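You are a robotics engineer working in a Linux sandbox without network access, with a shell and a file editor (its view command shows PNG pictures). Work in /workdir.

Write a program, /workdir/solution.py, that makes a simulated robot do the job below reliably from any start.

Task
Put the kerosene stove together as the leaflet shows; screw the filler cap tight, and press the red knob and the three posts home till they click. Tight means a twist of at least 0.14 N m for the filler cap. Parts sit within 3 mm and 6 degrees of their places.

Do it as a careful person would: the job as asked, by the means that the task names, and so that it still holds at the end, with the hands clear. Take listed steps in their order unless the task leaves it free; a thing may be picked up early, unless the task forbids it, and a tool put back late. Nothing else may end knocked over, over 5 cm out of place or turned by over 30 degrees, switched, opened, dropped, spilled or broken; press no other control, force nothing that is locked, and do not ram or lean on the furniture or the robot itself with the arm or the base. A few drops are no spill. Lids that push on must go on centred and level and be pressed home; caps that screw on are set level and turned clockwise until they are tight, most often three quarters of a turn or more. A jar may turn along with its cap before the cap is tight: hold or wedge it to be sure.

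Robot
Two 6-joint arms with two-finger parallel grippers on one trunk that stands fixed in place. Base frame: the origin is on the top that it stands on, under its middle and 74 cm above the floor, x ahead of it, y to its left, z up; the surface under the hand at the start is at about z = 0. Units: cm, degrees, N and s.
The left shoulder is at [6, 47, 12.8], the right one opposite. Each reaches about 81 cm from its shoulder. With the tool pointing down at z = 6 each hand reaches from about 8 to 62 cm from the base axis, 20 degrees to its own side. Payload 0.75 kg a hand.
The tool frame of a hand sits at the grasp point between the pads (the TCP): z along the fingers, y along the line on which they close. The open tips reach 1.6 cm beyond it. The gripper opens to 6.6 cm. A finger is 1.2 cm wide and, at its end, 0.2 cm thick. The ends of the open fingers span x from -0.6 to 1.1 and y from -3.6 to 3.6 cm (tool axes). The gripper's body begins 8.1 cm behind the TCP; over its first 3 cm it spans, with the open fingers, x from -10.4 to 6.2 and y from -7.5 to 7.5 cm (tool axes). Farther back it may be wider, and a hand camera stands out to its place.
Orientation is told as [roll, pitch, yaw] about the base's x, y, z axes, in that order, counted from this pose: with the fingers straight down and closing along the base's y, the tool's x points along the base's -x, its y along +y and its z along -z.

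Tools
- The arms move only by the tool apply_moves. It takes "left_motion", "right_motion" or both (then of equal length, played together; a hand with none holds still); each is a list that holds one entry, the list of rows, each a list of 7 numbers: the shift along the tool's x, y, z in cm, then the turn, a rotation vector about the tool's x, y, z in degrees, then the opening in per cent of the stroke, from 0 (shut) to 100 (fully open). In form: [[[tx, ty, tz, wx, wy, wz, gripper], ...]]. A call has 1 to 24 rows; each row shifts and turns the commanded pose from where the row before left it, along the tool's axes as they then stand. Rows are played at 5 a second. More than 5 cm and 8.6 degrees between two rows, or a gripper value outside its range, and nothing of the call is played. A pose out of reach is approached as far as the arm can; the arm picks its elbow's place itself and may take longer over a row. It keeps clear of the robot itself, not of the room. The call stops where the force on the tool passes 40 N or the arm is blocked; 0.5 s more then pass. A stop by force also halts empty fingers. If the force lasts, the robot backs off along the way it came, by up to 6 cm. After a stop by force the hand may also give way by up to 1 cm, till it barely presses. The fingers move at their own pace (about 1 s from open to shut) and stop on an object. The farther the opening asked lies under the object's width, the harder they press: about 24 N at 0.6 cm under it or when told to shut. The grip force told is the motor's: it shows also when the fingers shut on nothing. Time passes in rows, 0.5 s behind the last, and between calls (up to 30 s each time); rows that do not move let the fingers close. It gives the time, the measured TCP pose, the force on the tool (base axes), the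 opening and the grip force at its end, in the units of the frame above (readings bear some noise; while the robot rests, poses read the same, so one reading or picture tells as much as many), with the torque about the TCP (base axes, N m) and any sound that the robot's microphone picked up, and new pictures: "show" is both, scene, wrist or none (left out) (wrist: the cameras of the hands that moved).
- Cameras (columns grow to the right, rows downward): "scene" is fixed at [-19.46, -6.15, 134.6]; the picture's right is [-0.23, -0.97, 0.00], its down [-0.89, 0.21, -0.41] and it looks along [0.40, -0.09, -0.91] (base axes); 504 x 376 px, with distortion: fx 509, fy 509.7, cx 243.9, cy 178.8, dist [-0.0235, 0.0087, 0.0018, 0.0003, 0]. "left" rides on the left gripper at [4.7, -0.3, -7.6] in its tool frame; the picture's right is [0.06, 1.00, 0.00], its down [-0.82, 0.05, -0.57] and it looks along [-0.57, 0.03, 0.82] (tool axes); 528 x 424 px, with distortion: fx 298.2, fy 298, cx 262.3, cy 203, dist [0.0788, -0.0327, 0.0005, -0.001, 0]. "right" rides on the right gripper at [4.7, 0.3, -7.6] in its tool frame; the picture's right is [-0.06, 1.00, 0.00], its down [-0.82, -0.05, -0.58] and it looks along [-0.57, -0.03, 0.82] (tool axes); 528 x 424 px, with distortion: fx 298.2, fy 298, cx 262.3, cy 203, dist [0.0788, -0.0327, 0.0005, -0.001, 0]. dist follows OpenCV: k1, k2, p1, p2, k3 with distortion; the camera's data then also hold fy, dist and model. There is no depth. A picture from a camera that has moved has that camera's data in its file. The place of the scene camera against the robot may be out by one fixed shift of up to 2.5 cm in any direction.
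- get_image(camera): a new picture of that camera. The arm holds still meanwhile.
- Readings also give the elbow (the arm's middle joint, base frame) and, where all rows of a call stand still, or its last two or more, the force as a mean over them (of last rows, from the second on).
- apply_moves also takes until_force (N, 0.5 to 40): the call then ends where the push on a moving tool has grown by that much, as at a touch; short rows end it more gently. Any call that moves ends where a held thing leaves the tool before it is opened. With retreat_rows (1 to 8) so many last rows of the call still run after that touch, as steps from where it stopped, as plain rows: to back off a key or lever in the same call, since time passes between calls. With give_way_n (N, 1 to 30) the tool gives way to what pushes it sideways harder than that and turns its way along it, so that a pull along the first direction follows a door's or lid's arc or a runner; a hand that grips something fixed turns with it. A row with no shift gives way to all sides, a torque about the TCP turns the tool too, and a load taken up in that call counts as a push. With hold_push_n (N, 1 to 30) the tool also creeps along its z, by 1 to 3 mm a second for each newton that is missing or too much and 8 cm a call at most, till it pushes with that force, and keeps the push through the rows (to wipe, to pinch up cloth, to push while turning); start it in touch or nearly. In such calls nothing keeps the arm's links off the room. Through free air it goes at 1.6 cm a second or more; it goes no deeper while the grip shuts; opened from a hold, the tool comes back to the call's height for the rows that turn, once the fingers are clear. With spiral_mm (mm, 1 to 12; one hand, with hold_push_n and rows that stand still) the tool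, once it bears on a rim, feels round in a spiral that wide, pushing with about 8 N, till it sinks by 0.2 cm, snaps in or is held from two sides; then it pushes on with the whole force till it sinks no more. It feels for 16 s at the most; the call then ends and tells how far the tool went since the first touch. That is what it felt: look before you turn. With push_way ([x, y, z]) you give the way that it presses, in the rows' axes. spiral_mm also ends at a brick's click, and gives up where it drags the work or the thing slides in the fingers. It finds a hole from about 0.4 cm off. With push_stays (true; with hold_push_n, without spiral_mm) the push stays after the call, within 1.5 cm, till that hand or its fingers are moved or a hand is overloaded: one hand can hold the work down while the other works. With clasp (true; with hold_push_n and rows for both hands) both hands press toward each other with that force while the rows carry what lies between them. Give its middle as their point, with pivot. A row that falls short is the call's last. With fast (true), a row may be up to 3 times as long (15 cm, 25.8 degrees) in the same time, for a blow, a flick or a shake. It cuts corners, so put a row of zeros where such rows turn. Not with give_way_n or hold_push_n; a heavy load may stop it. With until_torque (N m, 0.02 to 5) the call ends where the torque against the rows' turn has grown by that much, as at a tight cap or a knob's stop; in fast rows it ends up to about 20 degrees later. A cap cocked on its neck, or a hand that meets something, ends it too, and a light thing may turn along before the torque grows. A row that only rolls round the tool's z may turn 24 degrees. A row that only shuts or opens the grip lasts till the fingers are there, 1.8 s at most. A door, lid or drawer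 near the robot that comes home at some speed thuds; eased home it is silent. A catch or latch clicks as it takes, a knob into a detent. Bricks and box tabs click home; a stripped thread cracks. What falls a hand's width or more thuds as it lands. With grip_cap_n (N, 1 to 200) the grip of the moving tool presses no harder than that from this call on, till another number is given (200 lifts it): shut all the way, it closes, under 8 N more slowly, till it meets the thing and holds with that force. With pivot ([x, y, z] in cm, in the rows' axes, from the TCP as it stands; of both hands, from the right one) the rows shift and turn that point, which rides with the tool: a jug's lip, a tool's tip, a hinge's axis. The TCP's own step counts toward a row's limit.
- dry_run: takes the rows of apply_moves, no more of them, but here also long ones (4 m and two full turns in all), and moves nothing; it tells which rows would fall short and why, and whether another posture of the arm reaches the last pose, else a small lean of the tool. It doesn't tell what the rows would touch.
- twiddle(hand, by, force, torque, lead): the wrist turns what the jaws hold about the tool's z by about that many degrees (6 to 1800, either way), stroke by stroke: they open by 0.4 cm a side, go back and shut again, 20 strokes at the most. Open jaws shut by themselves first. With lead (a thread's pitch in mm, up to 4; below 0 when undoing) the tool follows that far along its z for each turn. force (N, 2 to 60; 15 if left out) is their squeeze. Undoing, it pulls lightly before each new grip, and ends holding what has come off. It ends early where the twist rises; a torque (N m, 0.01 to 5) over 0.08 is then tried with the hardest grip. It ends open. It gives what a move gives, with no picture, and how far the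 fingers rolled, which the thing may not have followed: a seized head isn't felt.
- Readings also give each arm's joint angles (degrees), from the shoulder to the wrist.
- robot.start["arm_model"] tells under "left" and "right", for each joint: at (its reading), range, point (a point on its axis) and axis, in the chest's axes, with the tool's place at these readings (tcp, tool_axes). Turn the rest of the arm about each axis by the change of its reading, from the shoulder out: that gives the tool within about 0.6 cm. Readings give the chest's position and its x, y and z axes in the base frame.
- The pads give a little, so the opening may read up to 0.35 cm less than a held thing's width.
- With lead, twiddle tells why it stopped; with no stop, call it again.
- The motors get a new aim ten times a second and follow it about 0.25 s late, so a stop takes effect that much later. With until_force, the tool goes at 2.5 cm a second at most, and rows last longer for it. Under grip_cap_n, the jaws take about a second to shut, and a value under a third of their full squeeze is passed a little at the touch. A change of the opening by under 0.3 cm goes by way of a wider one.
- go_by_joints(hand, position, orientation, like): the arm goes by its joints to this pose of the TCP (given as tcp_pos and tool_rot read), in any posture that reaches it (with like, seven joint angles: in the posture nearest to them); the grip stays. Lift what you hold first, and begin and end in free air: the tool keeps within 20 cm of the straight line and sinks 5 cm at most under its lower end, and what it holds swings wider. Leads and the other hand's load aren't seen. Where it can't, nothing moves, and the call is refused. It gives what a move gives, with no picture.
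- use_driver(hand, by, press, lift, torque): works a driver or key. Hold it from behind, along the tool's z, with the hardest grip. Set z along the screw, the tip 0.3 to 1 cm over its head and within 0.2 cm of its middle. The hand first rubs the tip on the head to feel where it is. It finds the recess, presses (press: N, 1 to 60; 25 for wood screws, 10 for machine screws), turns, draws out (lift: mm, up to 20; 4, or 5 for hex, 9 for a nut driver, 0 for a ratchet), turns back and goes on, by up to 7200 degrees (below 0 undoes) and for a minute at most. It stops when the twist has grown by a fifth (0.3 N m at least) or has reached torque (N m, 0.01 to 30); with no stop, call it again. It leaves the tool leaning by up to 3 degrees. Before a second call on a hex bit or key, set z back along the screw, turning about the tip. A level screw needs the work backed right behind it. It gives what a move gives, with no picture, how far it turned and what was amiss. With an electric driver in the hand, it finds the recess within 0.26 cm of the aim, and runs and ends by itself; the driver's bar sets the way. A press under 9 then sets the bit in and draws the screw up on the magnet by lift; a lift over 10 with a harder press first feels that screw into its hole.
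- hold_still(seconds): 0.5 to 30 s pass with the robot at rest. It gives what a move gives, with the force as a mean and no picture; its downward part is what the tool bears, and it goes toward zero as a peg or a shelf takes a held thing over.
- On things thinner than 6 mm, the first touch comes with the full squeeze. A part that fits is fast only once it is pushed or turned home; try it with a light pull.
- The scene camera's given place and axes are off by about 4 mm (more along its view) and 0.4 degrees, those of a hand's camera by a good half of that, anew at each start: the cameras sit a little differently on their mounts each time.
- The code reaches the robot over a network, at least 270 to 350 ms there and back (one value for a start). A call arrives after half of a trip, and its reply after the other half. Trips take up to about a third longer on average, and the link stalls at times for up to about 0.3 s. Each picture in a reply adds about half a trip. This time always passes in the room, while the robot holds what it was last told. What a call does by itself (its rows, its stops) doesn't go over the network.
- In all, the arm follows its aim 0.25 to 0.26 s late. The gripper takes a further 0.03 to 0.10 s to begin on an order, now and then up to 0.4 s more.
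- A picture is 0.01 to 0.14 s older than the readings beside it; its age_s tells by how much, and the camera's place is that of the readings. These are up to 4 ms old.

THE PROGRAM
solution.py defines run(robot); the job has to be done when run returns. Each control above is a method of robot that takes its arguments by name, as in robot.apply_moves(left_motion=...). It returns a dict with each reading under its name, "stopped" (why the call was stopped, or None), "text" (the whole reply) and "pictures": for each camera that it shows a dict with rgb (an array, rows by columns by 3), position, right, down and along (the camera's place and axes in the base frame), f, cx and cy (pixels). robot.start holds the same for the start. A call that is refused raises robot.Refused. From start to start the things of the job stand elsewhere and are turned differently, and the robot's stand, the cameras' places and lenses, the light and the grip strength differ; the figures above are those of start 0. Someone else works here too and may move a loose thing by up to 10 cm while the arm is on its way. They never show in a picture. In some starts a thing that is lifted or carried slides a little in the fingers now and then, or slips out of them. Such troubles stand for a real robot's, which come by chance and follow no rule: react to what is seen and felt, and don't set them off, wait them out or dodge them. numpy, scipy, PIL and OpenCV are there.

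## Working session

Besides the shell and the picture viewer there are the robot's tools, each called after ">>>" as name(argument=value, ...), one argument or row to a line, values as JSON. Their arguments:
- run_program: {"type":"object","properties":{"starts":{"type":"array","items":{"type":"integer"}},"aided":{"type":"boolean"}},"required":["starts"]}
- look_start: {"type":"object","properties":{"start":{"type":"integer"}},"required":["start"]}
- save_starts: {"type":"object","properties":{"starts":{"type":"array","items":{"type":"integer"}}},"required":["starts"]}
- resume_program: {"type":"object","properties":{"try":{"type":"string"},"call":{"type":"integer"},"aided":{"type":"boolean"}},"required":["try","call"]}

Start 0 reads:
clock: 0.0
left_tcp_pos: [28.81, 0.16, 22.69]
left_tool_rot: [1.2, 0.6, -0.5]
left_force: [-0.2, 0.6, 0.0]
left_moment: [-0.01, 0.02, 0.02]
left_width: 6.59
left_grip_force: 0.1
left_joint angles: [64.0, 45.3, 0.0, 19.0, 0.1, 117.0, 63.5]
left_elbow: [17.21, 24.09, 29.7]
right_tcp_pos: [27.58, -31.6, 33.99]
right_tool_rot: [-0.7, 0.8, 0.0]
right_force: [0.1, 0.9, 0.3]
right_moment: [0.02, 0.02, -0.03]
right_width: 6.59
right_grip_force: 0.1
right_joint angles: [35.6, -13.5, 0.0, 82.8, -0.1, 111.7, 35.5]
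right_elbow: [5.02, -47.7, 43.39]
chest position: [-0.02, -0.0, 12.81]
chest axes: [[1.0, 0.0, 0.0], [0.0, 1.0, 0.0], [0.0, 0.0, 1.0]]
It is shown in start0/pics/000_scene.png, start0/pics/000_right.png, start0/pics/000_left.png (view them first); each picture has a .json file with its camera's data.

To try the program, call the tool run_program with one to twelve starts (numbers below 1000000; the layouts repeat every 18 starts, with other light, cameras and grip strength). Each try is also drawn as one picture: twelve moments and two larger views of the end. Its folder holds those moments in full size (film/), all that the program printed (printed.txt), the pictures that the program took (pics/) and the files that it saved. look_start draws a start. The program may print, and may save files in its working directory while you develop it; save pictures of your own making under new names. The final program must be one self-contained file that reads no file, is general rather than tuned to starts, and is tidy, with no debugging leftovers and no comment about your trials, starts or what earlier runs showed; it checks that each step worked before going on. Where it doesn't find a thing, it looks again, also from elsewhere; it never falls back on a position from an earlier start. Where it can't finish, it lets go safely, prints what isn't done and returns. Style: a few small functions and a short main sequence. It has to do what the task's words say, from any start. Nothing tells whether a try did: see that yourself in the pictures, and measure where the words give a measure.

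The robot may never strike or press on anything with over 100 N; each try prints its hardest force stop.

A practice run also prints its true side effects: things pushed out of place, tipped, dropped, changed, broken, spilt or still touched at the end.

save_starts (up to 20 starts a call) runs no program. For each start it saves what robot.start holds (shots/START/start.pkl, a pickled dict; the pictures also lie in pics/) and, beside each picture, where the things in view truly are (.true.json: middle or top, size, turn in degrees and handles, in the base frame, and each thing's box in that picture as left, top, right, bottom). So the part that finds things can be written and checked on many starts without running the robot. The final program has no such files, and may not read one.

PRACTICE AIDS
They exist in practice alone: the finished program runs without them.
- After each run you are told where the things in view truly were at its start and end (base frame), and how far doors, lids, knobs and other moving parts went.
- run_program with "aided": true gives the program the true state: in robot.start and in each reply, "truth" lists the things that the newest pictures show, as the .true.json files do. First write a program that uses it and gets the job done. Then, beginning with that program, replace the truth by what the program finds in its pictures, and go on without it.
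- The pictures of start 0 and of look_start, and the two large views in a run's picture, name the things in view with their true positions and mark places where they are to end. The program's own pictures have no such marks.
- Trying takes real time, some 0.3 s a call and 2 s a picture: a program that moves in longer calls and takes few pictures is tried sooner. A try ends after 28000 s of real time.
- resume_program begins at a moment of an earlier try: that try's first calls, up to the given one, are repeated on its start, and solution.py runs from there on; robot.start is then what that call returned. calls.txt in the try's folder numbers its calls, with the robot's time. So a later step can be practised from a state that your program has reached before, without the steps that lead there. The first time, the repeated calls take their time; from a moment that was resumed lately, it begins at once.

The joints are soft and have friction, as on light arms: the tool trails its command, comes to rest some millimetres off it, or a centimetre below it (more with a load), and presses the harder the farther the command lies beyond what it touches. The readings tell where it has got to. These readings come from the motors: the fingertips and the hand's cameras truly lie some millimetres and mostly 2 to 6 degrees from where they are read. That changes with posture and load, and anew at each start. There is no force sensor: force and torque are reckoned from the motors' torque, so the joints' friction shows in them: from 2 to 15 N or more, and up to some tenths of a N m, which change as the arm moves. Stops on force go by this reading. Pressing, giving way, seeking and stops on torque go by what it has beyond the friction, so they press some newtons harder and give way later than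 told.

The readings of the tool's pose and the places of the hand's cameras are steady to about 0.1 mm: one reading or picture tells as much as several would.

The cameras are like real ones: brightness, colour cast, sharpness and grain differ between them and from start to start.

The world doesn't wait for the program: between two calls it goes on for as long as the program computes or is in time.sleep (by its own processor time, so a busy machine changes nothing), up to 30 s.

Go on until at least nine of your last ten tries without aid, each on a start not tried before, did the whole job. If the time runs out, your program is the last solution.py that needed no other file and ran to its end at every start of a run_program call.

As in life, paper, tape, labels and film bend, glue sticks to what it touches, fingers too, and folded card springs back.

```bash
cd /workdir; ls -laR . | head -50; cat start0/pics/*.json; nproc; free -g; python3 -V; pip list 2>/dev/null
```

```text
.:
total 16
drwxr-xr-x  4 agent agent 4096 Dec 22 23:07 .
drwxr-xr-x 22 root  root  4096 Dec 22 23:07 ..
drwxr-xr-x  2 agent agent 4096 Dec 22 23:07 pics
drwxr-xr-x  3 agent agent 4096 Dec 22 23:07 start0

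./pics:
total 8
drwxr-xr-x 2 agent agent 4096 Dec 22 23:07 .
drwxr-xr-x 4 agent agent 4096 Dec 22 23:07 ..

./start0:
total 12
drwxr-xr-x 3 agent agent 4096 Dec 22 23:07 .
drwxr-xr-x 4 agent agent 4096 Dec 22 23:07 ..
drwxr-xr-x 2 agent agent 4096 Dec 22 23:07 pics

./start0/pics:
total 924
drwxr-xr-x 2 agent agent   4096 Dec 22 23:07 .
drwxr-xr-x 3 agent agent   4096 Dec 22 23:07 ..
-rw-r--r-- 1 agent agent    273 Jan  1  1970 000_left.json
-rw-r--r-- 1 agent agent 337982 Jan  1  1970 000_left.png
-rw-r--r-- 1 agent agent    276 Jan  1  1970 000_right.json
-rw-r--r-- 1 agent agent 264613 Jan  1  1970 000_right.png
-rw-r--r-- 1 agent agent    271 Jan  1  1970 000_scene.json
-rw-r--r-- 1 agent agent 317382 Jan  1  1970 000_scene.png
{"position": [24.14, -0.22, 30.35], "right": [-0.0517, 0.9985, 0.0218], "down": [0.8238, 0.0303, 0.5661], "along": [0.5645, 0.0473, -0.8241], "f": 298.2, "cx": 262.3, "cy": 203.0, "fy": 298.0, "dist": [0.0788, -0.0327, 0.0005, -0.001, 0], "model": "radial", "age_s": 0.035}{"position": [22.98, -31.29, 41.63], "right": [0.0586, 0.9982, -0.0119], "down": [0.8251, -0.0417, 0.5635], "along": [0.5619, -0.0429, -0.8261], "f": 298.2, "cx": 262.3, "cy": 203.0, "fy": 298.0, "dist": [0.0788, -0.0327, 0.0005, -0.001, 0], "model": "radial", "age_s": 0.024}{"position": [-19.46, -6.15, 134.6], "right": [-0.23, -0.9732, 0.0], "down": [-0.8866, 0.2095, -0.4124], "along": [0.4013, -0.0948, -0.911], "f": 509.0, "cx": 243.9, "cy": 178.8, "fy": 509.7, "dist": [-0.0235, 0.0087, 0.0018, 0.0003, 0], "model": "radial", "age_s": 0.08}2
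               total        used        free      shared  buff/cache   available
Mem:               3           0           3           0           0           3
Swap:              0           0           0
Python 3.13.15
```

View /workdir/start0/pics/000_scene.png

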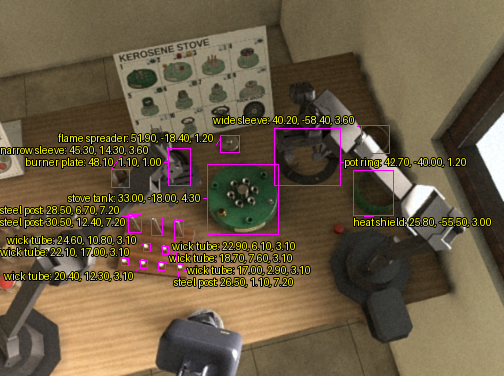

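View /workdir/start0/pics/000_left.png

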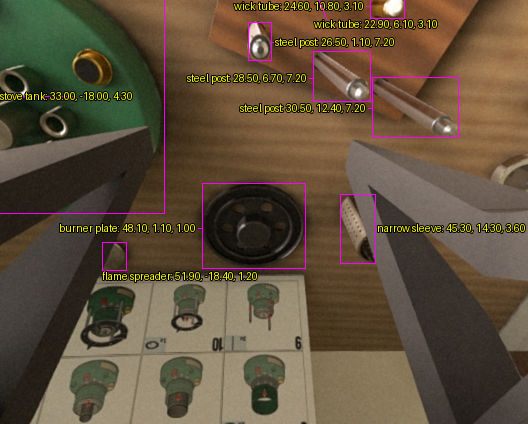

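View /workdir/start0/pics/000_right.png

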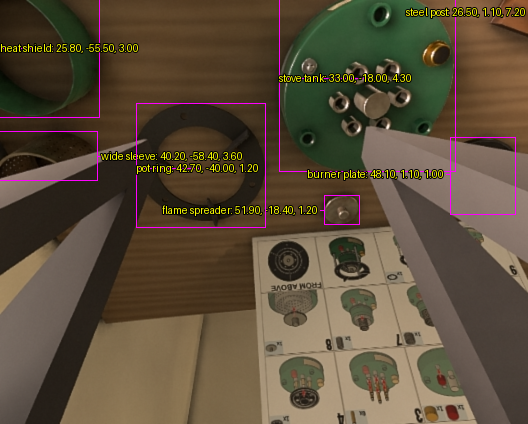

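>>> save_starts(
  starts=[0,1,2,3,4,5,6,7,8,9,10,11,12,13,14,15,16,17],
)

```text
shots/0: start.pkl, pics/000_scene.true.json, pics/000_right.true.json, pics/000_left.true.json
shots/1: start.pkl, pics/000_scene.true.json, pics/000_right.true.json, pics/000_left.true.json
shots/2: start.pkl, pics/000_scene.true.json, pics/000_right.true.json, pics/000_left.true.json
shots/3: start.pkl, pics/000_scene.true.json, pics/000_right.true.json, pics/000_left.true.json
shots/4: start.pkl, pics/000_scene.true.json, pics/000_right.true.json, pics/000_left.true.json
shots/5: start.pkl, pics/000_scene.true.json, pics/000_right.true.json, pics/000_left.true.json
shots/6: start.pkl, pics/000_scene.true.json, pics/000_right.true.json, pics/000_left.true.json
shots/7: start.pkl, pics/000_scene.true.json, pics/000_right.true.json, pics/000_left.true.json
shots/8: start.pkl, pics/000_scene.true.json, pics/000_right.true.json, pics/000_left.true.json
shots/9: start.pkl, pics/000_scene.true.json, pics/000_right.true.json, pics/000_left.true.json
shots/10: start.pkl, pics/000_scene.true.json, pics/000_right.true.json, pics/000_left.true.json
shots/11: start.pkl, pics/000_scene.true.json, pics/000_right.true.json, pics/000_left.true.json
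shots/12: start.pkl, pics/000_scene.true.json, pics/000_right.true.json, pics/000_left.true.json
shots/13: start.pkl, pics/000_scene.true.json, pics/000_right.true.json, pics/000_left.true.json
shots/14: start.pkl, pics/000_scene.true.json, pics/000_right.true.json, pics/000_left.true.json
shots/15: start.pkl, pics/000_scene.true.json, pics/000_right.true.json, pics/000_left.true.json
shots/16: start.pkl, pics/000_scene.true.json, pics/000_right.true.json, pics/000_left.true.json
shots/17: start.pkl, pics/000_scene.true.json, pics/000_right.true.json, pics/000_left.true.json
```

```bash
cd /workdir; ls -R shots/0; cat shots/0/pics/000_scene.true.json; echo; cat shots/0/pics/000_left.true.json; python3 -c "
import pickle
d=pickle.load(open('shots/0/start.pkl','rb'))
for k,v in d.items():
    if k=='pictures':
        for c,p in v.items(): print(c,{a:(b if a!='rgb' else b.shape) for a,b in p.items()})
    else: print(k,':',v)
"; python3 -c "
import numpy, scipy, cv2, PIL; print(numpy.__version__, scipy.__version__, cv2.__version__, PIL.__version__)
try:
    import matplotlib; print('mpl')
except Exception as e: print(e)
"
```

```text
shots/0:
pics
start.pkl

shots/0/pics:
000_left.json
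000_left.png
000_left.true.json
000_right.json
000_right.png
000_right.true.json
000_scene.json
000_scene.png
000_scene.true.json
{"time_s": 0.0, "things": [{"name": "stove tank", "centre": [33.0, -18.0, 4.3], "size": [19.7, 19.7, 8.6], "yaw": -90.0, "tilt": 0, "foot_top_z": [0.0, 8.6], "box": [207, 164, 278, 234]}, {"name": "wick tube", "centre": [22.1, 17.0, 3.1], "size": [1.2, 1.2, 5.1], "yaw": 70.0, "tilt": 0, "foot_top_z": [0.5, 5.6], "box": [121, 258, 128, 265]}, {"name": "wick tube", "centre": [20.4, 12.3, 3.1], "size": [1.2, 1.2, 5.1], "yaw": 70.0, "tilt": 0, "foot_top_z": [0.5, 5.6], "box": [140, 260, 147, 268]}, {"name": "wick tube", "centre": [18.7, 7.6, 3.1], "size": [1.2, 1.2, 5.1], "yaw": 70.0, "tilt": 0, "foot_top_z": [0.5, 5.6], "box": [158, 262, 165, 270]}, {"name": "wick tube", "centre": [17.0, 2.9, 3.1], "size": [1.2, 1.2, 5.1], "yaw": 70.0, "tilt": 0, "foot_top_z": [0.5, 5.6], "box": [177, 264, 183, 271]}, {"name": "wick tube", "centre": [24.6, 10.8, 3.1], "size": [1.2, 1.2, 5.1], "yaw": 70.0, "tilt": 0, "foot_top_z": [0.5, 5.6], "box": [143, 243, 150, 251]}, {"name": "wick tube", "centre": [22.9, 6.1, 3.1], "size": [1.2, 1.2, 5.1], "yaw": 70.0, "tilt": 0, "foot_top_z": [0.5, 5.6], "box": [162, 246, 168, 254]}, {"name": "burner plate", "centre": [48.1, 1.1, 1.0], "size": [12.9, 12.9, 2.0], "yaw": -87.0, "tilt": 0, "foot_top_z": [0.0, 2.0], "box": [168, 148, 190, 185]}, {"name": "narrow sleeve", "centre": [45.3, 14.3, 3.6], "size": [4.8, 4.8, 7.2], "yaw": 121.0, "tilt": 0, "foot_top_z": [0.0, 7.2], "box": [111, 169, 129, 187]}, {"name": "wide sleeve", "centre": [40.2, -58.4, 3.6], "size": [9.2, 9.2, 7.2], "yaw": 91.0, "tilt": 0, "foot_top_z": [0.0, 7.2], "box": [361, 125, 389, 153]}, {"name": "heat shield", "centre": [25.8, -55.5, 3.0], "size": [12.1,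 12.1, 6.0], "yaw": 92.0, "tilt": 0, "foot_top_z": [0.0, 6.0], "box": [353, 170, 393, 215]}, {"name": "flame spreader", "centre": [51.9, -18.4, 1.2], "size": [5.6, 5.6, 2.4], "yaw": 93.0, "tilt": 0, "foot_top_z": [0.0, 2.4], "box": [220, 135, 239, 152]}, {"name": "pot ring", "centre": [42.7, -40.0, 1.2], "size": [19.2, 19.0, 2.4], "yaw": -84.0, "tilt": 0, "foot_top_z": [0.0, 2.4], "box": [274, 128, 340, 185]}, {"name": "steel post", "centre": [30.5, 12.4, 7.2], "size": [1.2, 1.2, 13.3], "yaw": 70.0, "tilt": 0, "foot_top_z": [0.5, 13.8], "box": [128, 214, 141, 232]}, {"name": "steel post", "centre": [28.5, 6.7, 7.2], "size": [1.2, 1.2, 13.3], "yaw": 70.0, "tilt": 0, "foot_top_z": [0.5, 13.8], "box": [151, 217, 162, 235]}, {"name": "steel post", "centre": [26.5, 1.1, 7.2], "size": [1.2, 1.2, 13.3], "yaw": 70.0, "tilt": 0, "foot_top_z": [0.5, 13.8], "box": [174, 220, 183, 237]}]}
{"time_s": 0.0, "things": [{"name": "stove tank", "centre": [33.0, -18.0, 4.3], "size": [19.7, 19.7, 8.6], "yaw": -90.0, "tilt": 0, "foot_top_z": [0.0, 8.6], "box": [-18, -22, 164, 213]}, {"name": "wick tube", "centre": [22.1, 17.0, 3.1], "size": [1.2, 1.2, 5.1], "yaw": 70.0, "tilt": 0, "foot_top_z": [0.5, 5.6]}, {"name": "wick tube", "centre": [20.4, 12.3, 3.1], "size": [1.2, 1.2, 5.1], "yaw": 70.0, "tilt": 0, "foot_top_z": [0.5, 5.6]}, {"name": "wick tube", "centre": [18.7, 7.6, 3.1], "size": [1.2, 1.2, 5.1], "yaw": 70.0, "tilt": 0, "foot_top_z": [0.5, 5.6]}, {"name": "wick tube", "centre": [17.0, 2.9, 3.1], "size": [1.2, 1.2, 5.1], "yaw": 70.0, "tilt": 0, "foot_top_z": [0.5, 5.6]}, {"name": "wick tube", "centre": [24.6, 10.8, 3.1], "size": [1.2, 1.2, 5.1], "yaw": 70.0, "tilt": 0, "foot_top_z": [0.5, 5.6], "box": [370, -3, 404, 18]}, {"name": "wick tube", "centre": [22.9, 6.1, 3.1], "size": [1.2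, 1.2, 5.1], "yaw": 70.0, "tilt": 0, "foot_top_z": [0.5, 5.6], "box": [314, -19, 338, -11]}, {"name": "burner plate", "centre": [48.1, 1.1, 1.0], "size": [12.9, 12.9, 2.0], "yaw": -87.0, "tilt": 0, "foot_top_z": [0.0, 2.0], "box": [202, 183, 305, 268]}, {"name": "narrow sleeve", "centre": [45.3, 14.3, 3.6], "size": [4.8, 4.8, 7.2], "yaw": 121.0, "tilt": 0, "foot_top_z": [0.0, 7.2], "box": [340, 194, 375, 263]}, {"name": "wide sleeve", "centre": [40.2, -58.4, 3.6], "size": [9.2, 9.2, 7.2], "yaw": 91.0, "tilt": 0, "foot_top_z": [0.0, 7.2]}, {"name": "heat shield", "centre": [25.8, -55.5, 3.0], "size": [12.1, 12.1, 6.0], "yaw": 92.0, "tilt": 0, "foot_top_z": [0.0, 6.0]}, {"name": "flame spreader", "centre": [51.9, -18.4, 1.2], "size": [5.6, 5.6, 2.4], "yaw": 93.0, "tilt": 0, "foot_top_z": [0.0, 2.4], "box": [102, 242, 126, 270]}, {"name": "pot ring", "centre": [42.7, -40.0, 1.2], "size": [19.2, 19.0, 2.4], "yaw": -84.0, "tilt": 0, "foot_top_z": [0.0, 2.4]}, {"name": "steel post", "centre": [30.5, 12.4, 7.2], "size": [1.2, 1.2, 13.3], "yaw": 70.0, "tilt": 0, "foot_top_z": [0.5, 13.8], "box": [372, 77, 458, 137]}, {"name": "steel post", "centre": [28.5, 6.7, 7.2], "size": [1.2, 1.2, 13.3], "yaw": 70.0, "tilt": 0, "foot_top_z": [0.5, 13.8], "box": [313, 51, 370, 101]}, {"name": "steel post", "centre": [26.5, 1.1, 7.2], "size": [1.2, 1.2, 13.3], "yaw": 70.0, "tilt": 0, "foot_top_z": [0.5, 13.8], "box": [248, 22, 271, 60]}]}stopped : None
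text : clock: 0.0
left_tcp_pos: [28.81, 0.16, 22.69]
left_tool_rot: [1.2, 0.6, -0.5]
left_force: [-0.2, 0.6, 0.0]
left_moment: [-0.01, 0.02, 0.02]
left_width: 6.59
left_grip_force: 0.1
left_joint angles: [64.0, 45.3, 0.0, 19.0, 0.1, 117.0, 63.5]
left_elbow: [17.21, 24.09, 29.7]
right_tcp_pos: [27.58, -31.6, 33.99]
right_tool_rot: [-0.7, 0.8, 0.0]
right_force: [0.1, 0.9, 0.3]
right_moment: [0.02, 0.02, -0.03]
right_width: 6.59
right_grip_force: 0.1
right_joint angles: [35.6, -13.5, 0.0, 82.8, -0.1, 111.7, 35.5]
right_elbow: [5.02, -47.7, 43.39]
chest position: [-0.02, -0.0, 12.81]
chest axes: [[1.0, 0.0, 0.0], [0.0, 1.0, 0.0], [0.0, 0.0, 1.0]]
clock : 0.0
left_tcp_pos : [28.81, 0.16, 22.69]
left_tool_rot : [1.2, 0.6, -0.5]
left_force : [-0.2, 0.6, 0.0]
left_moment : [-0.01, 0.02, 0.02]
left_width : 6.59
left_grip_force : 0.1
left_joint angles : [64.0, 45.3, 0.0, 19.0, 0.1, 117.0, 63.5]
left_elbow : [17.21, 24.09, 29.7]
right_tcp_pos : [27.58, -31.6, 33.99]
right_tool_rot : [-0.7, 0.8, 0.0]
right_force : [0.1, 0.9, 0.3]
right_moment : [0.02, 0.02, -0.03]
right_width : 6.59
right_grip_force : 0.1
right_joint angles : [35.6, -13.5, 0.0, 82.8, -0.1, 111.7, 35.5]
right_elbow : [5.02, -47.7, 43.39]
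chest position : [-0.02, -0.0, 12.81]
chest axes : [[1.0, 0.0, 0.0], [0.0, 1.0, 0.0], [0.0, 0.0, 1.0]]
scene {'position': array([-19.46,  -6.15, 134.6 ]), 'right': array([-0.23  , -0.9732,  0.    ]), 'down': array([-0.8866,  0.2095, -0.4124]), 'along': array([ 0.4013, -0.0948, -0.911 ]), 'f': 509.0, 'cx': 243.9, 'cy': 178.8, 'fy': 509.7, 'dist': array([-0.0235,  0.0087,  0.0018,  0.0003,  0.    ]), 'model': 'radial', 'age_s': 0.08, 'rgb': (376, 504, 3)}
right {'position': array([ 22.98, -31.29,  41.63]), 'right': array([ 0.0586,  0.9982, -0.0119]), 'down': array([ 0.8251, -0.0417,  0.5635]), 'along': array([ 0.5619, -0.0429, -0.8261]), 'f': 298.2, 'cx': 262.3, 'cy': 203.0, 'fy': 298.0, 'dist': array([ 0.0788, -0.0327,  0.0005, -0.001 ,  0.    ]), 'model': 'radial', 'age_s': 0.024, 'rgb': (424, 528, 3)}
left {'position': array([24.14, -0.22, 30.35]), 'right': array([-0.0517,  0.9985,  0.0218]), 'down': array([0.8238, 0.0303, 0.5661]), 'along': array([ 0.5645,  0.0473, -0.8241]), 'f': 298.2, 'cx': 262.3, 'cy': 203.0, 'fy': 298.0, 'dist': array([ 0.0788, -0.0327,  0.0005, -0.001 ,  0.    ]), 'model': 'radial', 'age_s': 0.035, 'rgb': (424, 528, 3)}
arm_model : {'left': {'at': [64.01, 45.33, 0.0, 19.01, 0.07, 116.99, 63.53], 'range': [[-175.0, 175.0], [-104.0, 70.0], [0.0, 0.0], [2.0, 178.0], [-175.0, 175.0], [-105.0, 126.0], [-175.0, 175.0]], 'point': [[6.0, 47.0, -4.8], [6.0, 47.0, 0.0], [6.0, 47.0, 0.0], [17.18, 24.06, 16.86], [25.08, 7.85, 25.52], [29.03, -0.25, 29.85], [28.92, -0.04, 19.37]], 'axis': [[0.0, 0.0, -1.0], [0.8989, 0.4382, 0.0], [0.0, 0.0, 0.0], [0.8989, 0.4382, 0.0], [-0.395, 0.8103, -0.4329], [0.8991, 0.4377, -0.0011], [0.0112, -0.0205, 0.9997]], 'slides': [False, False, False, False, False, False, False], 'tcp': [28.82, 0.16, 9.88], 'tool_axes': [[-0.9999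, 0.0081, 0.0105], [0.0083, 0.9998, 0.0204], [-0.0104, 0.0205, -0.9997]]}, 'right': {'at': [35.59, -13.46, 0.0, 82.78, -0.09, 111.74, 35.48], 'range': [[-175.0, 175.0], [-104.0, 70.0], [0.0, 0.0], [2.0, 178.0], [-175.0, 175.0], [-105.0, 126.0], [-175.0, 175.0]], 'point': [[6.0, -47.0, -4.8], [6.0, -47.0, 0.0], [6.0, -47.0, 0.0], [5.03, -47.69, 30.57], [20.25, -36.8, 37.63], [27.86, -31.36, 41.16], [27.71, -31.48, 30.69]], 'axis': [[0.0, 0.0, 1.0], [-0.5819, 0.8132, 0.0], [0.0, 0.0, 0.0], [-0.5819, 0.8132, 0.0], [0.7608, 0.5444, 0.3532], [-0.5815, 0.8135, -0.0014], [-0.0141, -0.0118, -0.9998]], 'slides': [False, False, False, False, False, False, False], 'tcp': [27.58, -31.6, 21.19], 'tool_axes': [[-0.9999, -0.0005, 0.0133], [-0.0007, 0.9999, -0.0118], [-0.0133, -0.0118, -0.9998]]}}
2.3.5 1.16.1 4.12.0 12.3.0
No module named 'matplotlib'
```

```bash
cd /workdir; mkdir -p v; cat > up.py <<'E'
import sys, cv2
# up.py in out scale [x0 y0 x1 y1] [rot]
a=sys.argv
im=cv2.imread(a[1]); s=float(a[3])
if len(a)>=8:
    x0,y0,x1,y1=map(int,a[4:8]); im=im[y0:y1,x0:x1]
im=cv2.resize(im,None,fx=s,fy=s,interpolation=cv2.INTER_CUBIC)
if a[-1]=='rot': im=im[::-1,::-1]
cv2.imwrite(a[2],im)
E
python3 up.py shots/0/pics/000_scene.png v/a.png 2.5; python3 up.py shots/0/pics/000_right.png v/b.png 2.2 rot;python3 up.py shots/0/pics/000_left.png v/c.png 2.2 rot
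python3 - <<'E'
import json
for s in range(18):
    d=json.load(open(f'shots/{s}/pics/000_scene.true.json'))
    print(s,' | '.join(f"{t['name'][:6]} {t['centre'][0]:.0f},{t['centre'][1]:.0f} y{t['yaw']:.0f}" for t in d['things'] if t['name'] not in('wick tube',)))
E
```

```text
0 stove  33,-18 y-90 | burner 48,1 y-87 | narrow 45,14 y121 | wide s 40,-58 y91 | heat s 26,-56 y92 | flame  52,-18 y93 | pot ri 43,-40 y-84 | steel  30,12 y70 | steel  28,7 y70 | steel  26,1 y70
1 stove  33,-28 y-90 | burner 43,-9 y-95 | narrow 50,4 y99 | wide s 49,-68 y75 | heat s 20,-64 y96 | flame  49,-33 y118 | pot ri 37,-50 y-88 | steel  25,4 y115 | steel  28,-1 y115 | steel  30,-7 y115
2 stove  32,-24 y-89 | burner 40,-4 y-91 | narrow 35,7 y88 | wide s 54,-63 y108 | heat s 21,-59 y93 | flame  47,-20 y95 | pot ri 40,-45 y-90 | steel  26,2 y60 | steel  23,-3 y60 | steel  20,-8 y60
3 stove  33,-18 y-90 | burner 45,1 y-88 | narrow 44,14 y92 | wide s 42,-55 y93 | heat s 22,-57 y88 | flame  48,-14 y107 | pot ri 42,-39 y-91 | steel  34,10 y85 | steel  33,4 y85 | steel  33,-2 y85
4 stove  33,-18 y-90 | burner 40,1 y-89 | narrow 40,13 y83 | wide s 44,-59 y79 | heat s 27,-57 y99 | flame  48,-22 y82 | pot ri 39,-39 y-90 | steel  25,9 y65 | steel  23,4 y65 | steel  20,-2 y65 | filler 19,-24 y65 | wick k 24,-31 y110 | cinnam 41,48 y90 | corian 32,47 y90 | cardam 33,39 y90 | cup li 41,39 y90
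5 stove  32,-19 y-88 | burner 44,1 y-93 | narrow 45,16 y78 | wide s 40,-58 y104 | heat s 22,-57 y101 | flame  49,-20 y113 | pot ri 42,-41 y-90 | steel  28,12 y72 | steel  26,6 y72 | steel  24,1 y72
6 stove  33,-28 y-90 | burner 42,-10 y-83 | narrow 35,6 y82 | wide s 37,-67 y83 | heat s 21,-64 y90 | flame  49,-26 y88 | pot ri 41,-50 y-91 | steel  27,-0 y93 | steel  27,-6 y93 | steel  27,-12 y93 | filler 15,-36 y62 | wick k 24,-52 y110
7 stove  34,-18 y-91 | burner 43,1 y-97 | narrow 41,17 y107 | wide s 38,-58 y68 | heat s 22,-55 y68 | flame  49,-22 y101 | pot ri 40,-40 y-90 | steel  27,10 y68 | steel  25,5 y68 | steel  22,-1 y68
8 stove  33,-24 y-91 | burner 46,-4 y-87 | narrow 42,9 y117 | wide s 46,-62 y80 | heat s 23,-56 y75 | flame  50,-27 y107 | pot ri 40,-45 y-90 | steel  30,9 y85 | steel  30,3 y85 | steel  29,-3 y85
9 stove  33,-18 y-90 | burner 45,0 y-87 | narrow 45,15 y60 | wide s 40,-58 y78 | heat s 22,-56 y120 | flame  49,-24 y69 | pot ri 40,-40 y-90 | steel  33,10 y79 | steel  32,4 y79 | steel  31,-2 y79 | filler 19,-26 y99 | wick k 21,-38 y78 | cinnam 41,48 y90
10 stove  33,-18 y-90 | burner 40,1 y-91 | narrow 44,16 y86 | wide s 44,-59 y83 | heat s 25,-54 y98 | flame  49,-16 y59 | pot ri 45,-40 y-93 | steel  28,14 y85 | steel  27,8 y85 | steel  27,2 y85
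11 stove  33,-19 y-88 | burner 45,1 y-94 | narrow 42,16 y90 | wide s 47,-58 y106 | heat s 23,-56 y94 | flame  49,-16 y80 | pot ri 40,-40 y-90 | steel  34,9 y92 | steel  34,3 y92 | steel  34,-3 y92
12 stove  33,-28 y-90 | burner 43,-10 y-94 | narrow 38,3 y126 | wide s 42,-68 y106 | heat s 20,-63 y87 | flame  50,-34 y91 | pot ri 43,-50 y-88 | steel  26,0 y73 | steel  24,-6 y73 | steel  22,-11 y73 | filler 22,-46 y111 | wick k 20,-52 y84 | cinnam 41,38 y90 | round  34,54 y-90 | corian 32,37 y90 | chilli 24,38 y90
13 stove  32,-18 y-89 | burner 45,-0 y-90 | narrow 49,11 y127 | wide s 46,-57 y88 | heat s 24,-55 y105 | flame  48,-23 y92 | pot ri 42,-41 y-90 | steel  25,10 y76 | steel  23,4 y76 | steel  22,-2 y76
14 stove  33,-18 y-90 | burner 47,1 y-98 | narrow 42,13 y56 | wide s 47,-58 y91 | heat s 22,-55 y109 | flame  49,-22 y93 | pot ri 40,-40 y-90 | steel  34,11 y89 | steel  34,5 y89 | steel  34,-1 y89
15 stove  33,-18 y-90 | burner 44,1 y-90 | narrow 41,12 y93 | wide s 56,-49 y72 | heat s 28,-58 y94 | flame  50,-21 y106 | pot ri 38,-40 y-90 | steel  32,10 y73 | steel  30,4 y73 | steel  28,-2 y73
16 stove  33,-18 y-90 | burner 48,1 y-94 | narrow 37,16 y77 | wide s 54,-57 y82 | heat s 21,-58 y88 | flame  49,-14 y103 | pot ri 40,-40 y-90 | steel  29,8 y56 | steel  25,3 y56 | steel  22,-2 y56
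17 stove  33,-18 y-88 | burner 45,1 y-85 | narrow 39,12 y96 | wide s 44,-58 y67 | heat s 22,-58 y90 | flame  49,-25 y94 | pot ri 40,-40 y-90 | steel  18,13 y126 | steel  22,8 y126 | steel  25,3 y126
```

View /workdir/v/a.png

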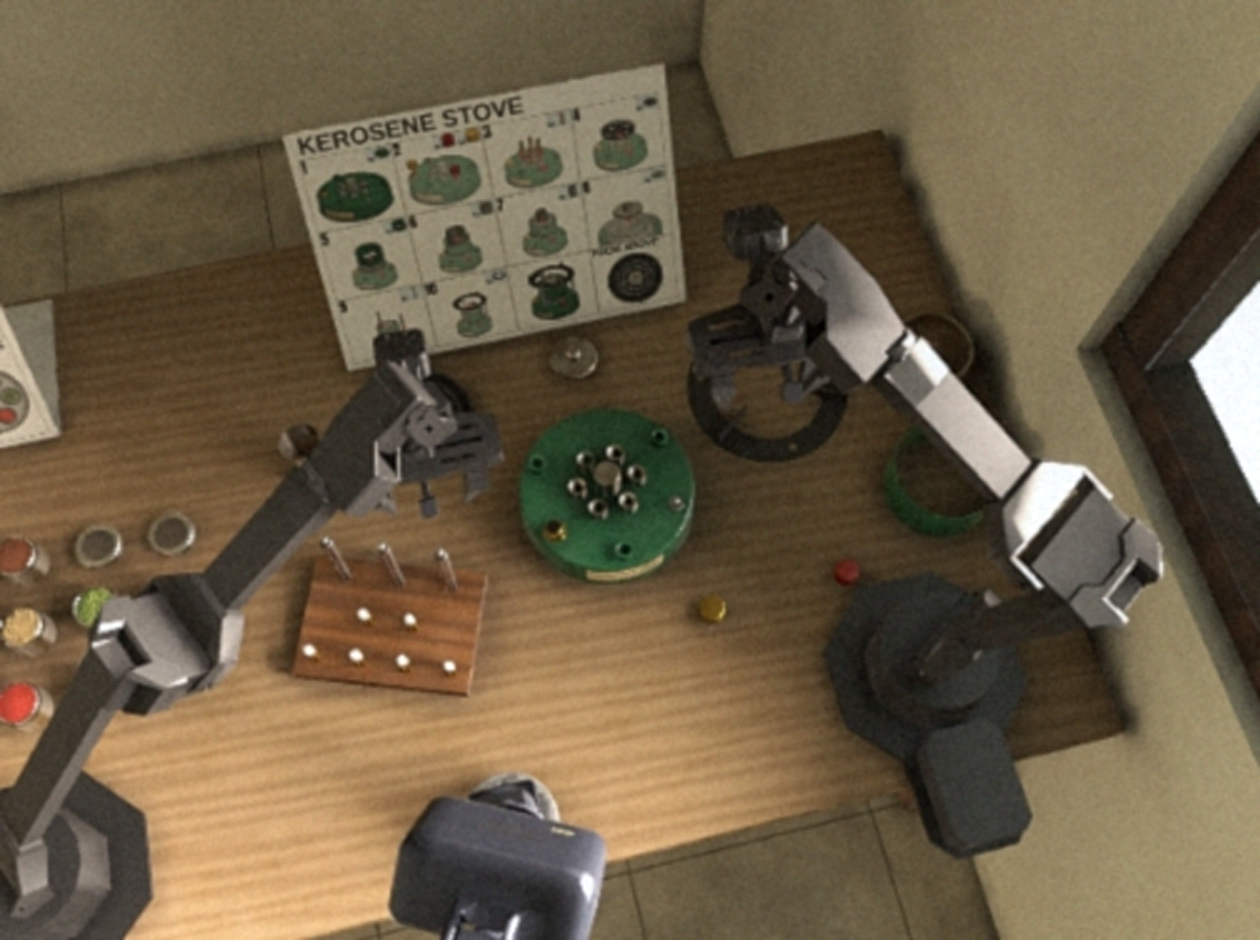

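View /workdir/v/b.png

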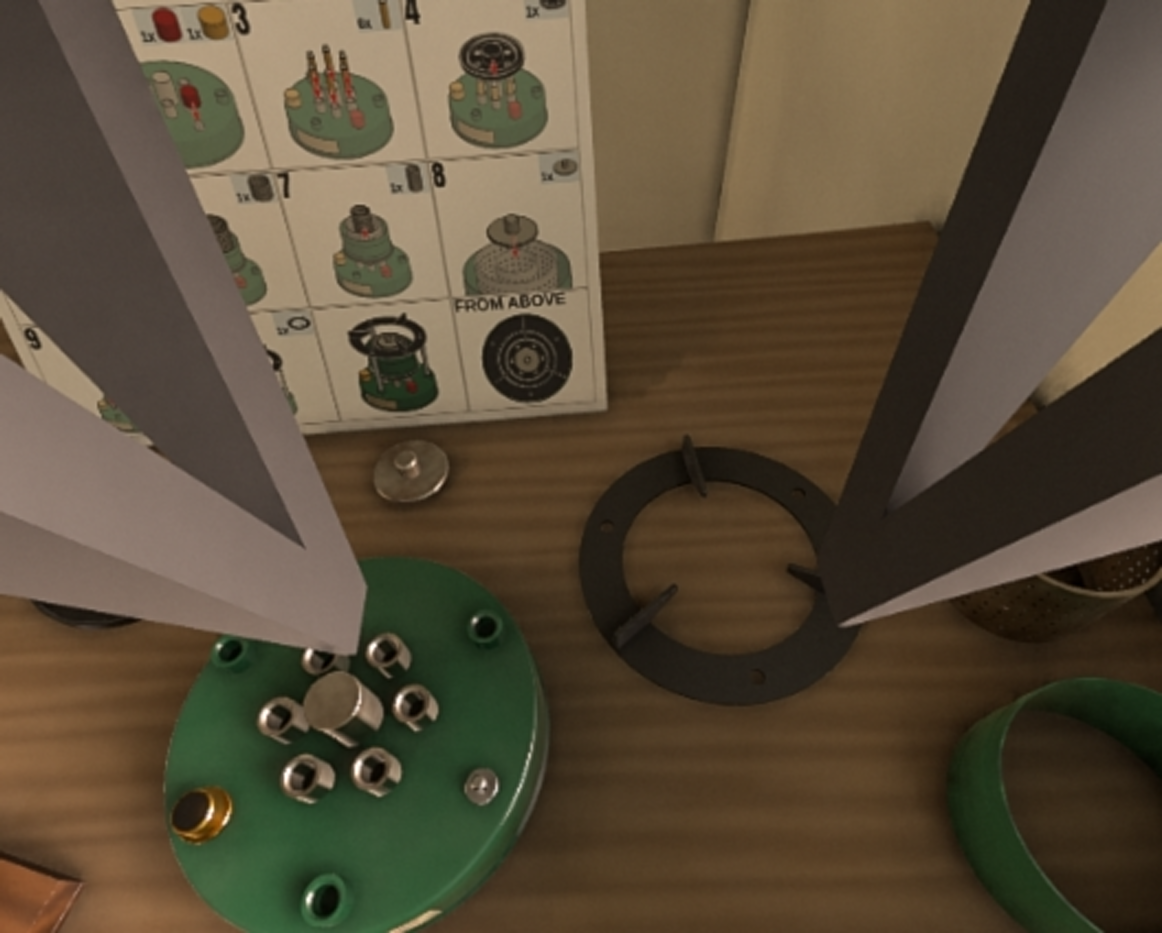

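```bash
cd /workdir; python3 - <<'E'
import cv2, numpy as np
for k in range(3):
    ims=[cv2.resize(cv2.imread(f'shots/{s}/pics/000_scene.png'),None,fx=1.3,fy=1.3,interpolation=cv2.INTER_CUBIC) for s in range(6*k,6*k+6)]
    print([i.shape for i in ims])
    h=max(i.shape[0] for i in ims); w=max(i.shape[1] for i in ims)
    ims=[cv2.copyMakeBorder(i,0,h-i.shape[0],0,w-i.shape[1],0) for i in ims]
    cv2.imwrite(f'v/m{k}.png',np.vstack([np.hstack(ims[:3]),np.hstack(ims[3:])]))
E
python3 - <<'E'
import json,pickle
for s in range(18):
    d=pickle.load(open(f'shots/{s}/start.pkl','rb'))
    p=d['pictures']
    print(s,d['left_tcp_pos'],d['left_tool_rot'],d['right_tcp_pos'],d['right_tool_rot'],d['chest position'],p['scene']['position'],p['scene']['f'],p['scene']['rgb'].shape,p['left']['f'],p['left']['rgb'].shape, d['arm_model']['left']['point'][1],d['arm_model']['right']['point'][1])
E
```

```text
[(489, 655, 3), (489, 655, 3), (489, 655, 3), (489, 655, 3), (489, 655, 3), (489, 655, 3)]
[(489, 655, 3), (489, 655, 3), (489, 655, 3), (489, 655, 3), (489, 655, 3), (489, 655, 3)]
[(489, 655, 3), (489, 655, 3), (489, 655, 3), (489, 655, 3), (489, 655, 3), (489, 655, 3)]
0 [28.81, 0.16, 22.69] [1.2, 0.6, -0.5] [27.58, -31.6, 33.99] [-0.7, 0.8, 0.0] [-0.02, -0.0, 12.81] [-19.46  -6.15 134.6 ] 509.0 (376, 504, 3) 298.2 (424, 528, 3) [6.0, 47.0, 0.0] [6.0, -47.0, 0.0]
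1 [39.41, 47.18, 20.21] [0.0, 1.0, 0.0] [32.96, -48.42, 32.51] [0.1, 0.9, 0.0] [-0.01, 0.01, 12.78] [  0.23 -25.54 126.06] 509.0 (376, 504, 3) 298.2 (424, 528, 3) [6.0, 47.0, 0.0] [6.0, -47.0, 0.0]
2 [39.45, 46.9, 20.24] [0.1, 1.0, 0.0] [26.46, -37.25, 35.9] [-0.2, 0.9, 0.1] [0.01, 0.01, 12.79] [-50.52  82.74 105.72] 509.0 (376, 504, 3) 298.2 (424, 528, 3) [6.0, 47.0, 0.0] [6.0, -47.0, 0.0]
3 [39.54, 46.88, 27.75] [0.1, 1.2, 0.0] [32.0, -37.39, 28.53] [-0.4, 1.0, 0.2] [0.01, -0.01, 12.82] [ -4.57  15.28 110.92] 395.8 (376, 504, 3) 298.2 (424, 528, 3) [6.0, 47.0, 0.0] [6.0, -47.0, 0.0]
4 [39.66, 47.11, 30.14] [-0.1, 1.1, 0.0] [36.29, -41.98, 30.89] [-0.3, 1.1, 0.1] [0.01, -0.02, 12.8] [  0.54   9.12 121.86] 397.0 (376, 504, 3) 298.2 (424, 528, 3) [6.0, 47.0, 0.0] [6.0, -47.0, 0.0]
5 [39.55, 46.84, 25.0] [0.1, 1.2, -0.1] [34.43, -40.84, 25.66] [-0.2, 1.1, 0.1] [-0.01, -0.01, 12.78] [-17.67 -11.37 114.2 ] 420.1 (376, 504, 3) 298.2 (424, 528, 3) [6.0, 47.0, 0.0] [6.0, -47.0, 0.0]
6 [39.63, 47.16, 29.16] [0.0, 1.1, 0.0] [34.79, -41.61, 29.84] [-0.3, 1.0, 0.1] [-0.0, -0.01, 12.8] [  1.29  11.75 119.38] 392.4 (376, 504, 3) 298.2 (424, 528, 3) [6.0, 47.0, 0.0] [6.0, -47.0, 0.0]
7 [39.48, 47.2, 20.23] [0.1, 1.1, -0.1] [39.45, -46.89, 20.19] [-0.1, 1.1, 0.3] [0.01, 0.01, 12.81] [  4.    16.79 117.47] 421.8 (376, 504, 3) 298.2 (424, 528, 3) [6.0, 47.0, 0.0] [6.0, -47.0, 0.0]
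8 [39.42, 46.85, 20.16] [0.1, 1.2, 0.0] [33.64, -43.77, 33.59] [-0.2, 0.9, 0.1] [-0.01, 0.01, 12.78] [ -0.48  19.99 117.73] 509.0 (376, 504, 3) 298.2 (424, 528, 3) [6.0, 47.0, 0.0] [6.0, -47.0, 0.0]
9 [39.49, 47.14, 20.26] [0.0, 1.0, 0.1] [39.43, -46.87, 20.2] [-0.1, 1.2, 0.0] [0.01, 0.0, 12.8] [  4.93   5.34 118.49] 409.4 (376, 504, 3) 298.2 (424, 528, 3) [6.0, 47.0, 0.0] [6.0, -47.0, 0.0]
10 [39.56, 46.88, 26.92] [0.1, 1.0, -0.3] [34.36, -33.18, 27.59] [-0.3, 1.0, 0.2] [-0.0, 0.01, 12.8] [  7.96 -21.94 121.48] 509.0 (376, 504, 3) 298.2 (424, 528, 3) [6.0, 47.0, 0.0] [6.0, -47.0, 0.0]
11 [39.44, 46.84, 20.22] [0.1, 1.1, 0.0] [24.82, -33.7, 34.92] [-0.5, 0.8, 0.2] [0.0, 0.0, 12.79] [  4.48   3.61 120.37] 427.9 (376, 504, 3) 298.2 (424, 528, 3) [6.0, 47.0, 0.0] [6.0, -47.0, 0.0]
12 [39.39, 46.93, 20.21] [0.2, 1.1, 0.0] [27.28, -38.2, 33.43] [-0.3, 0.9, 0.1] [0.01, -0.01, 12.8] [  2.78   2.17 125.7 ] 414.8 (376, 504, 3) 298.2 (424, 528, 3) [6.0, 47.0, 0.0] [6.0, -47.0, 0.0]
13 [39.47, 47.11, 20.19] [0.0, 1.1, -0.1] [29.0, -41.24, 34.79] [-0.3, 0.9, 0.1] [-0.02, -0.01, 12.79] [-20.2   -4.18 116.35] 433.2 (376, 504, 3) 298.2 (424, 528, 3) [6.0, 47.0, 0.0] [6.0, -47.0, 0.0]
14 [39.5, 47.1, 20.23] [0.0, 1.0, 0.3] [39.43, -47.11, 20.17] [0.1, 1.2, 0.1] [0.0, -0.01, 12.81] [ -3.21  -2.4  117.64] 406.5 (376, 504, 3) 298.2 (424, 528, 3) [6.0, 47.0, 0.0] [6.0, -47.0, 0.0]
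15 [39.54, 46.98, 25.3] [0.1, 1.2, -0.2] [34.52, -41.54, 26.11] [-0.3, 1.1, 0.1] [-0.03, -0.02, 12.8] [ -4.55   2.48 114.61] 393.3 (376, 504, 3) 298.2 (424, 528, 3) [6.0, 47.0, 0.0] [6.0, -47.0, 0.0]
16 [39.51, 47.2, 22.29] [0.0, 1.2, 0.1] [37.23, -37.37, 23.01] [-0.4, 1.0, 0.0] [-0.0, -0.0, 12.81] [ -9.45  -7.46 121.67] 439.6 (376, 504, 3) 298.2 (424, 528, 3) [6.0, 47.0, 0.0] [6.0, -47.0, 0.0]
17 [39.62, 47.18, 29.4] [0.0, 1.2, 0.0] [30.07, -43.52, 30.19] [-0.2, 0.9, 0.0] [0.0, -0.01, 12.81] [  0.42  23.7  115.79] 496.0 (376, 504, 3) 298.2 (424, 528, 3) [6.0, 47.0, 0.0] [6.0, -47.0, 0.0]
```

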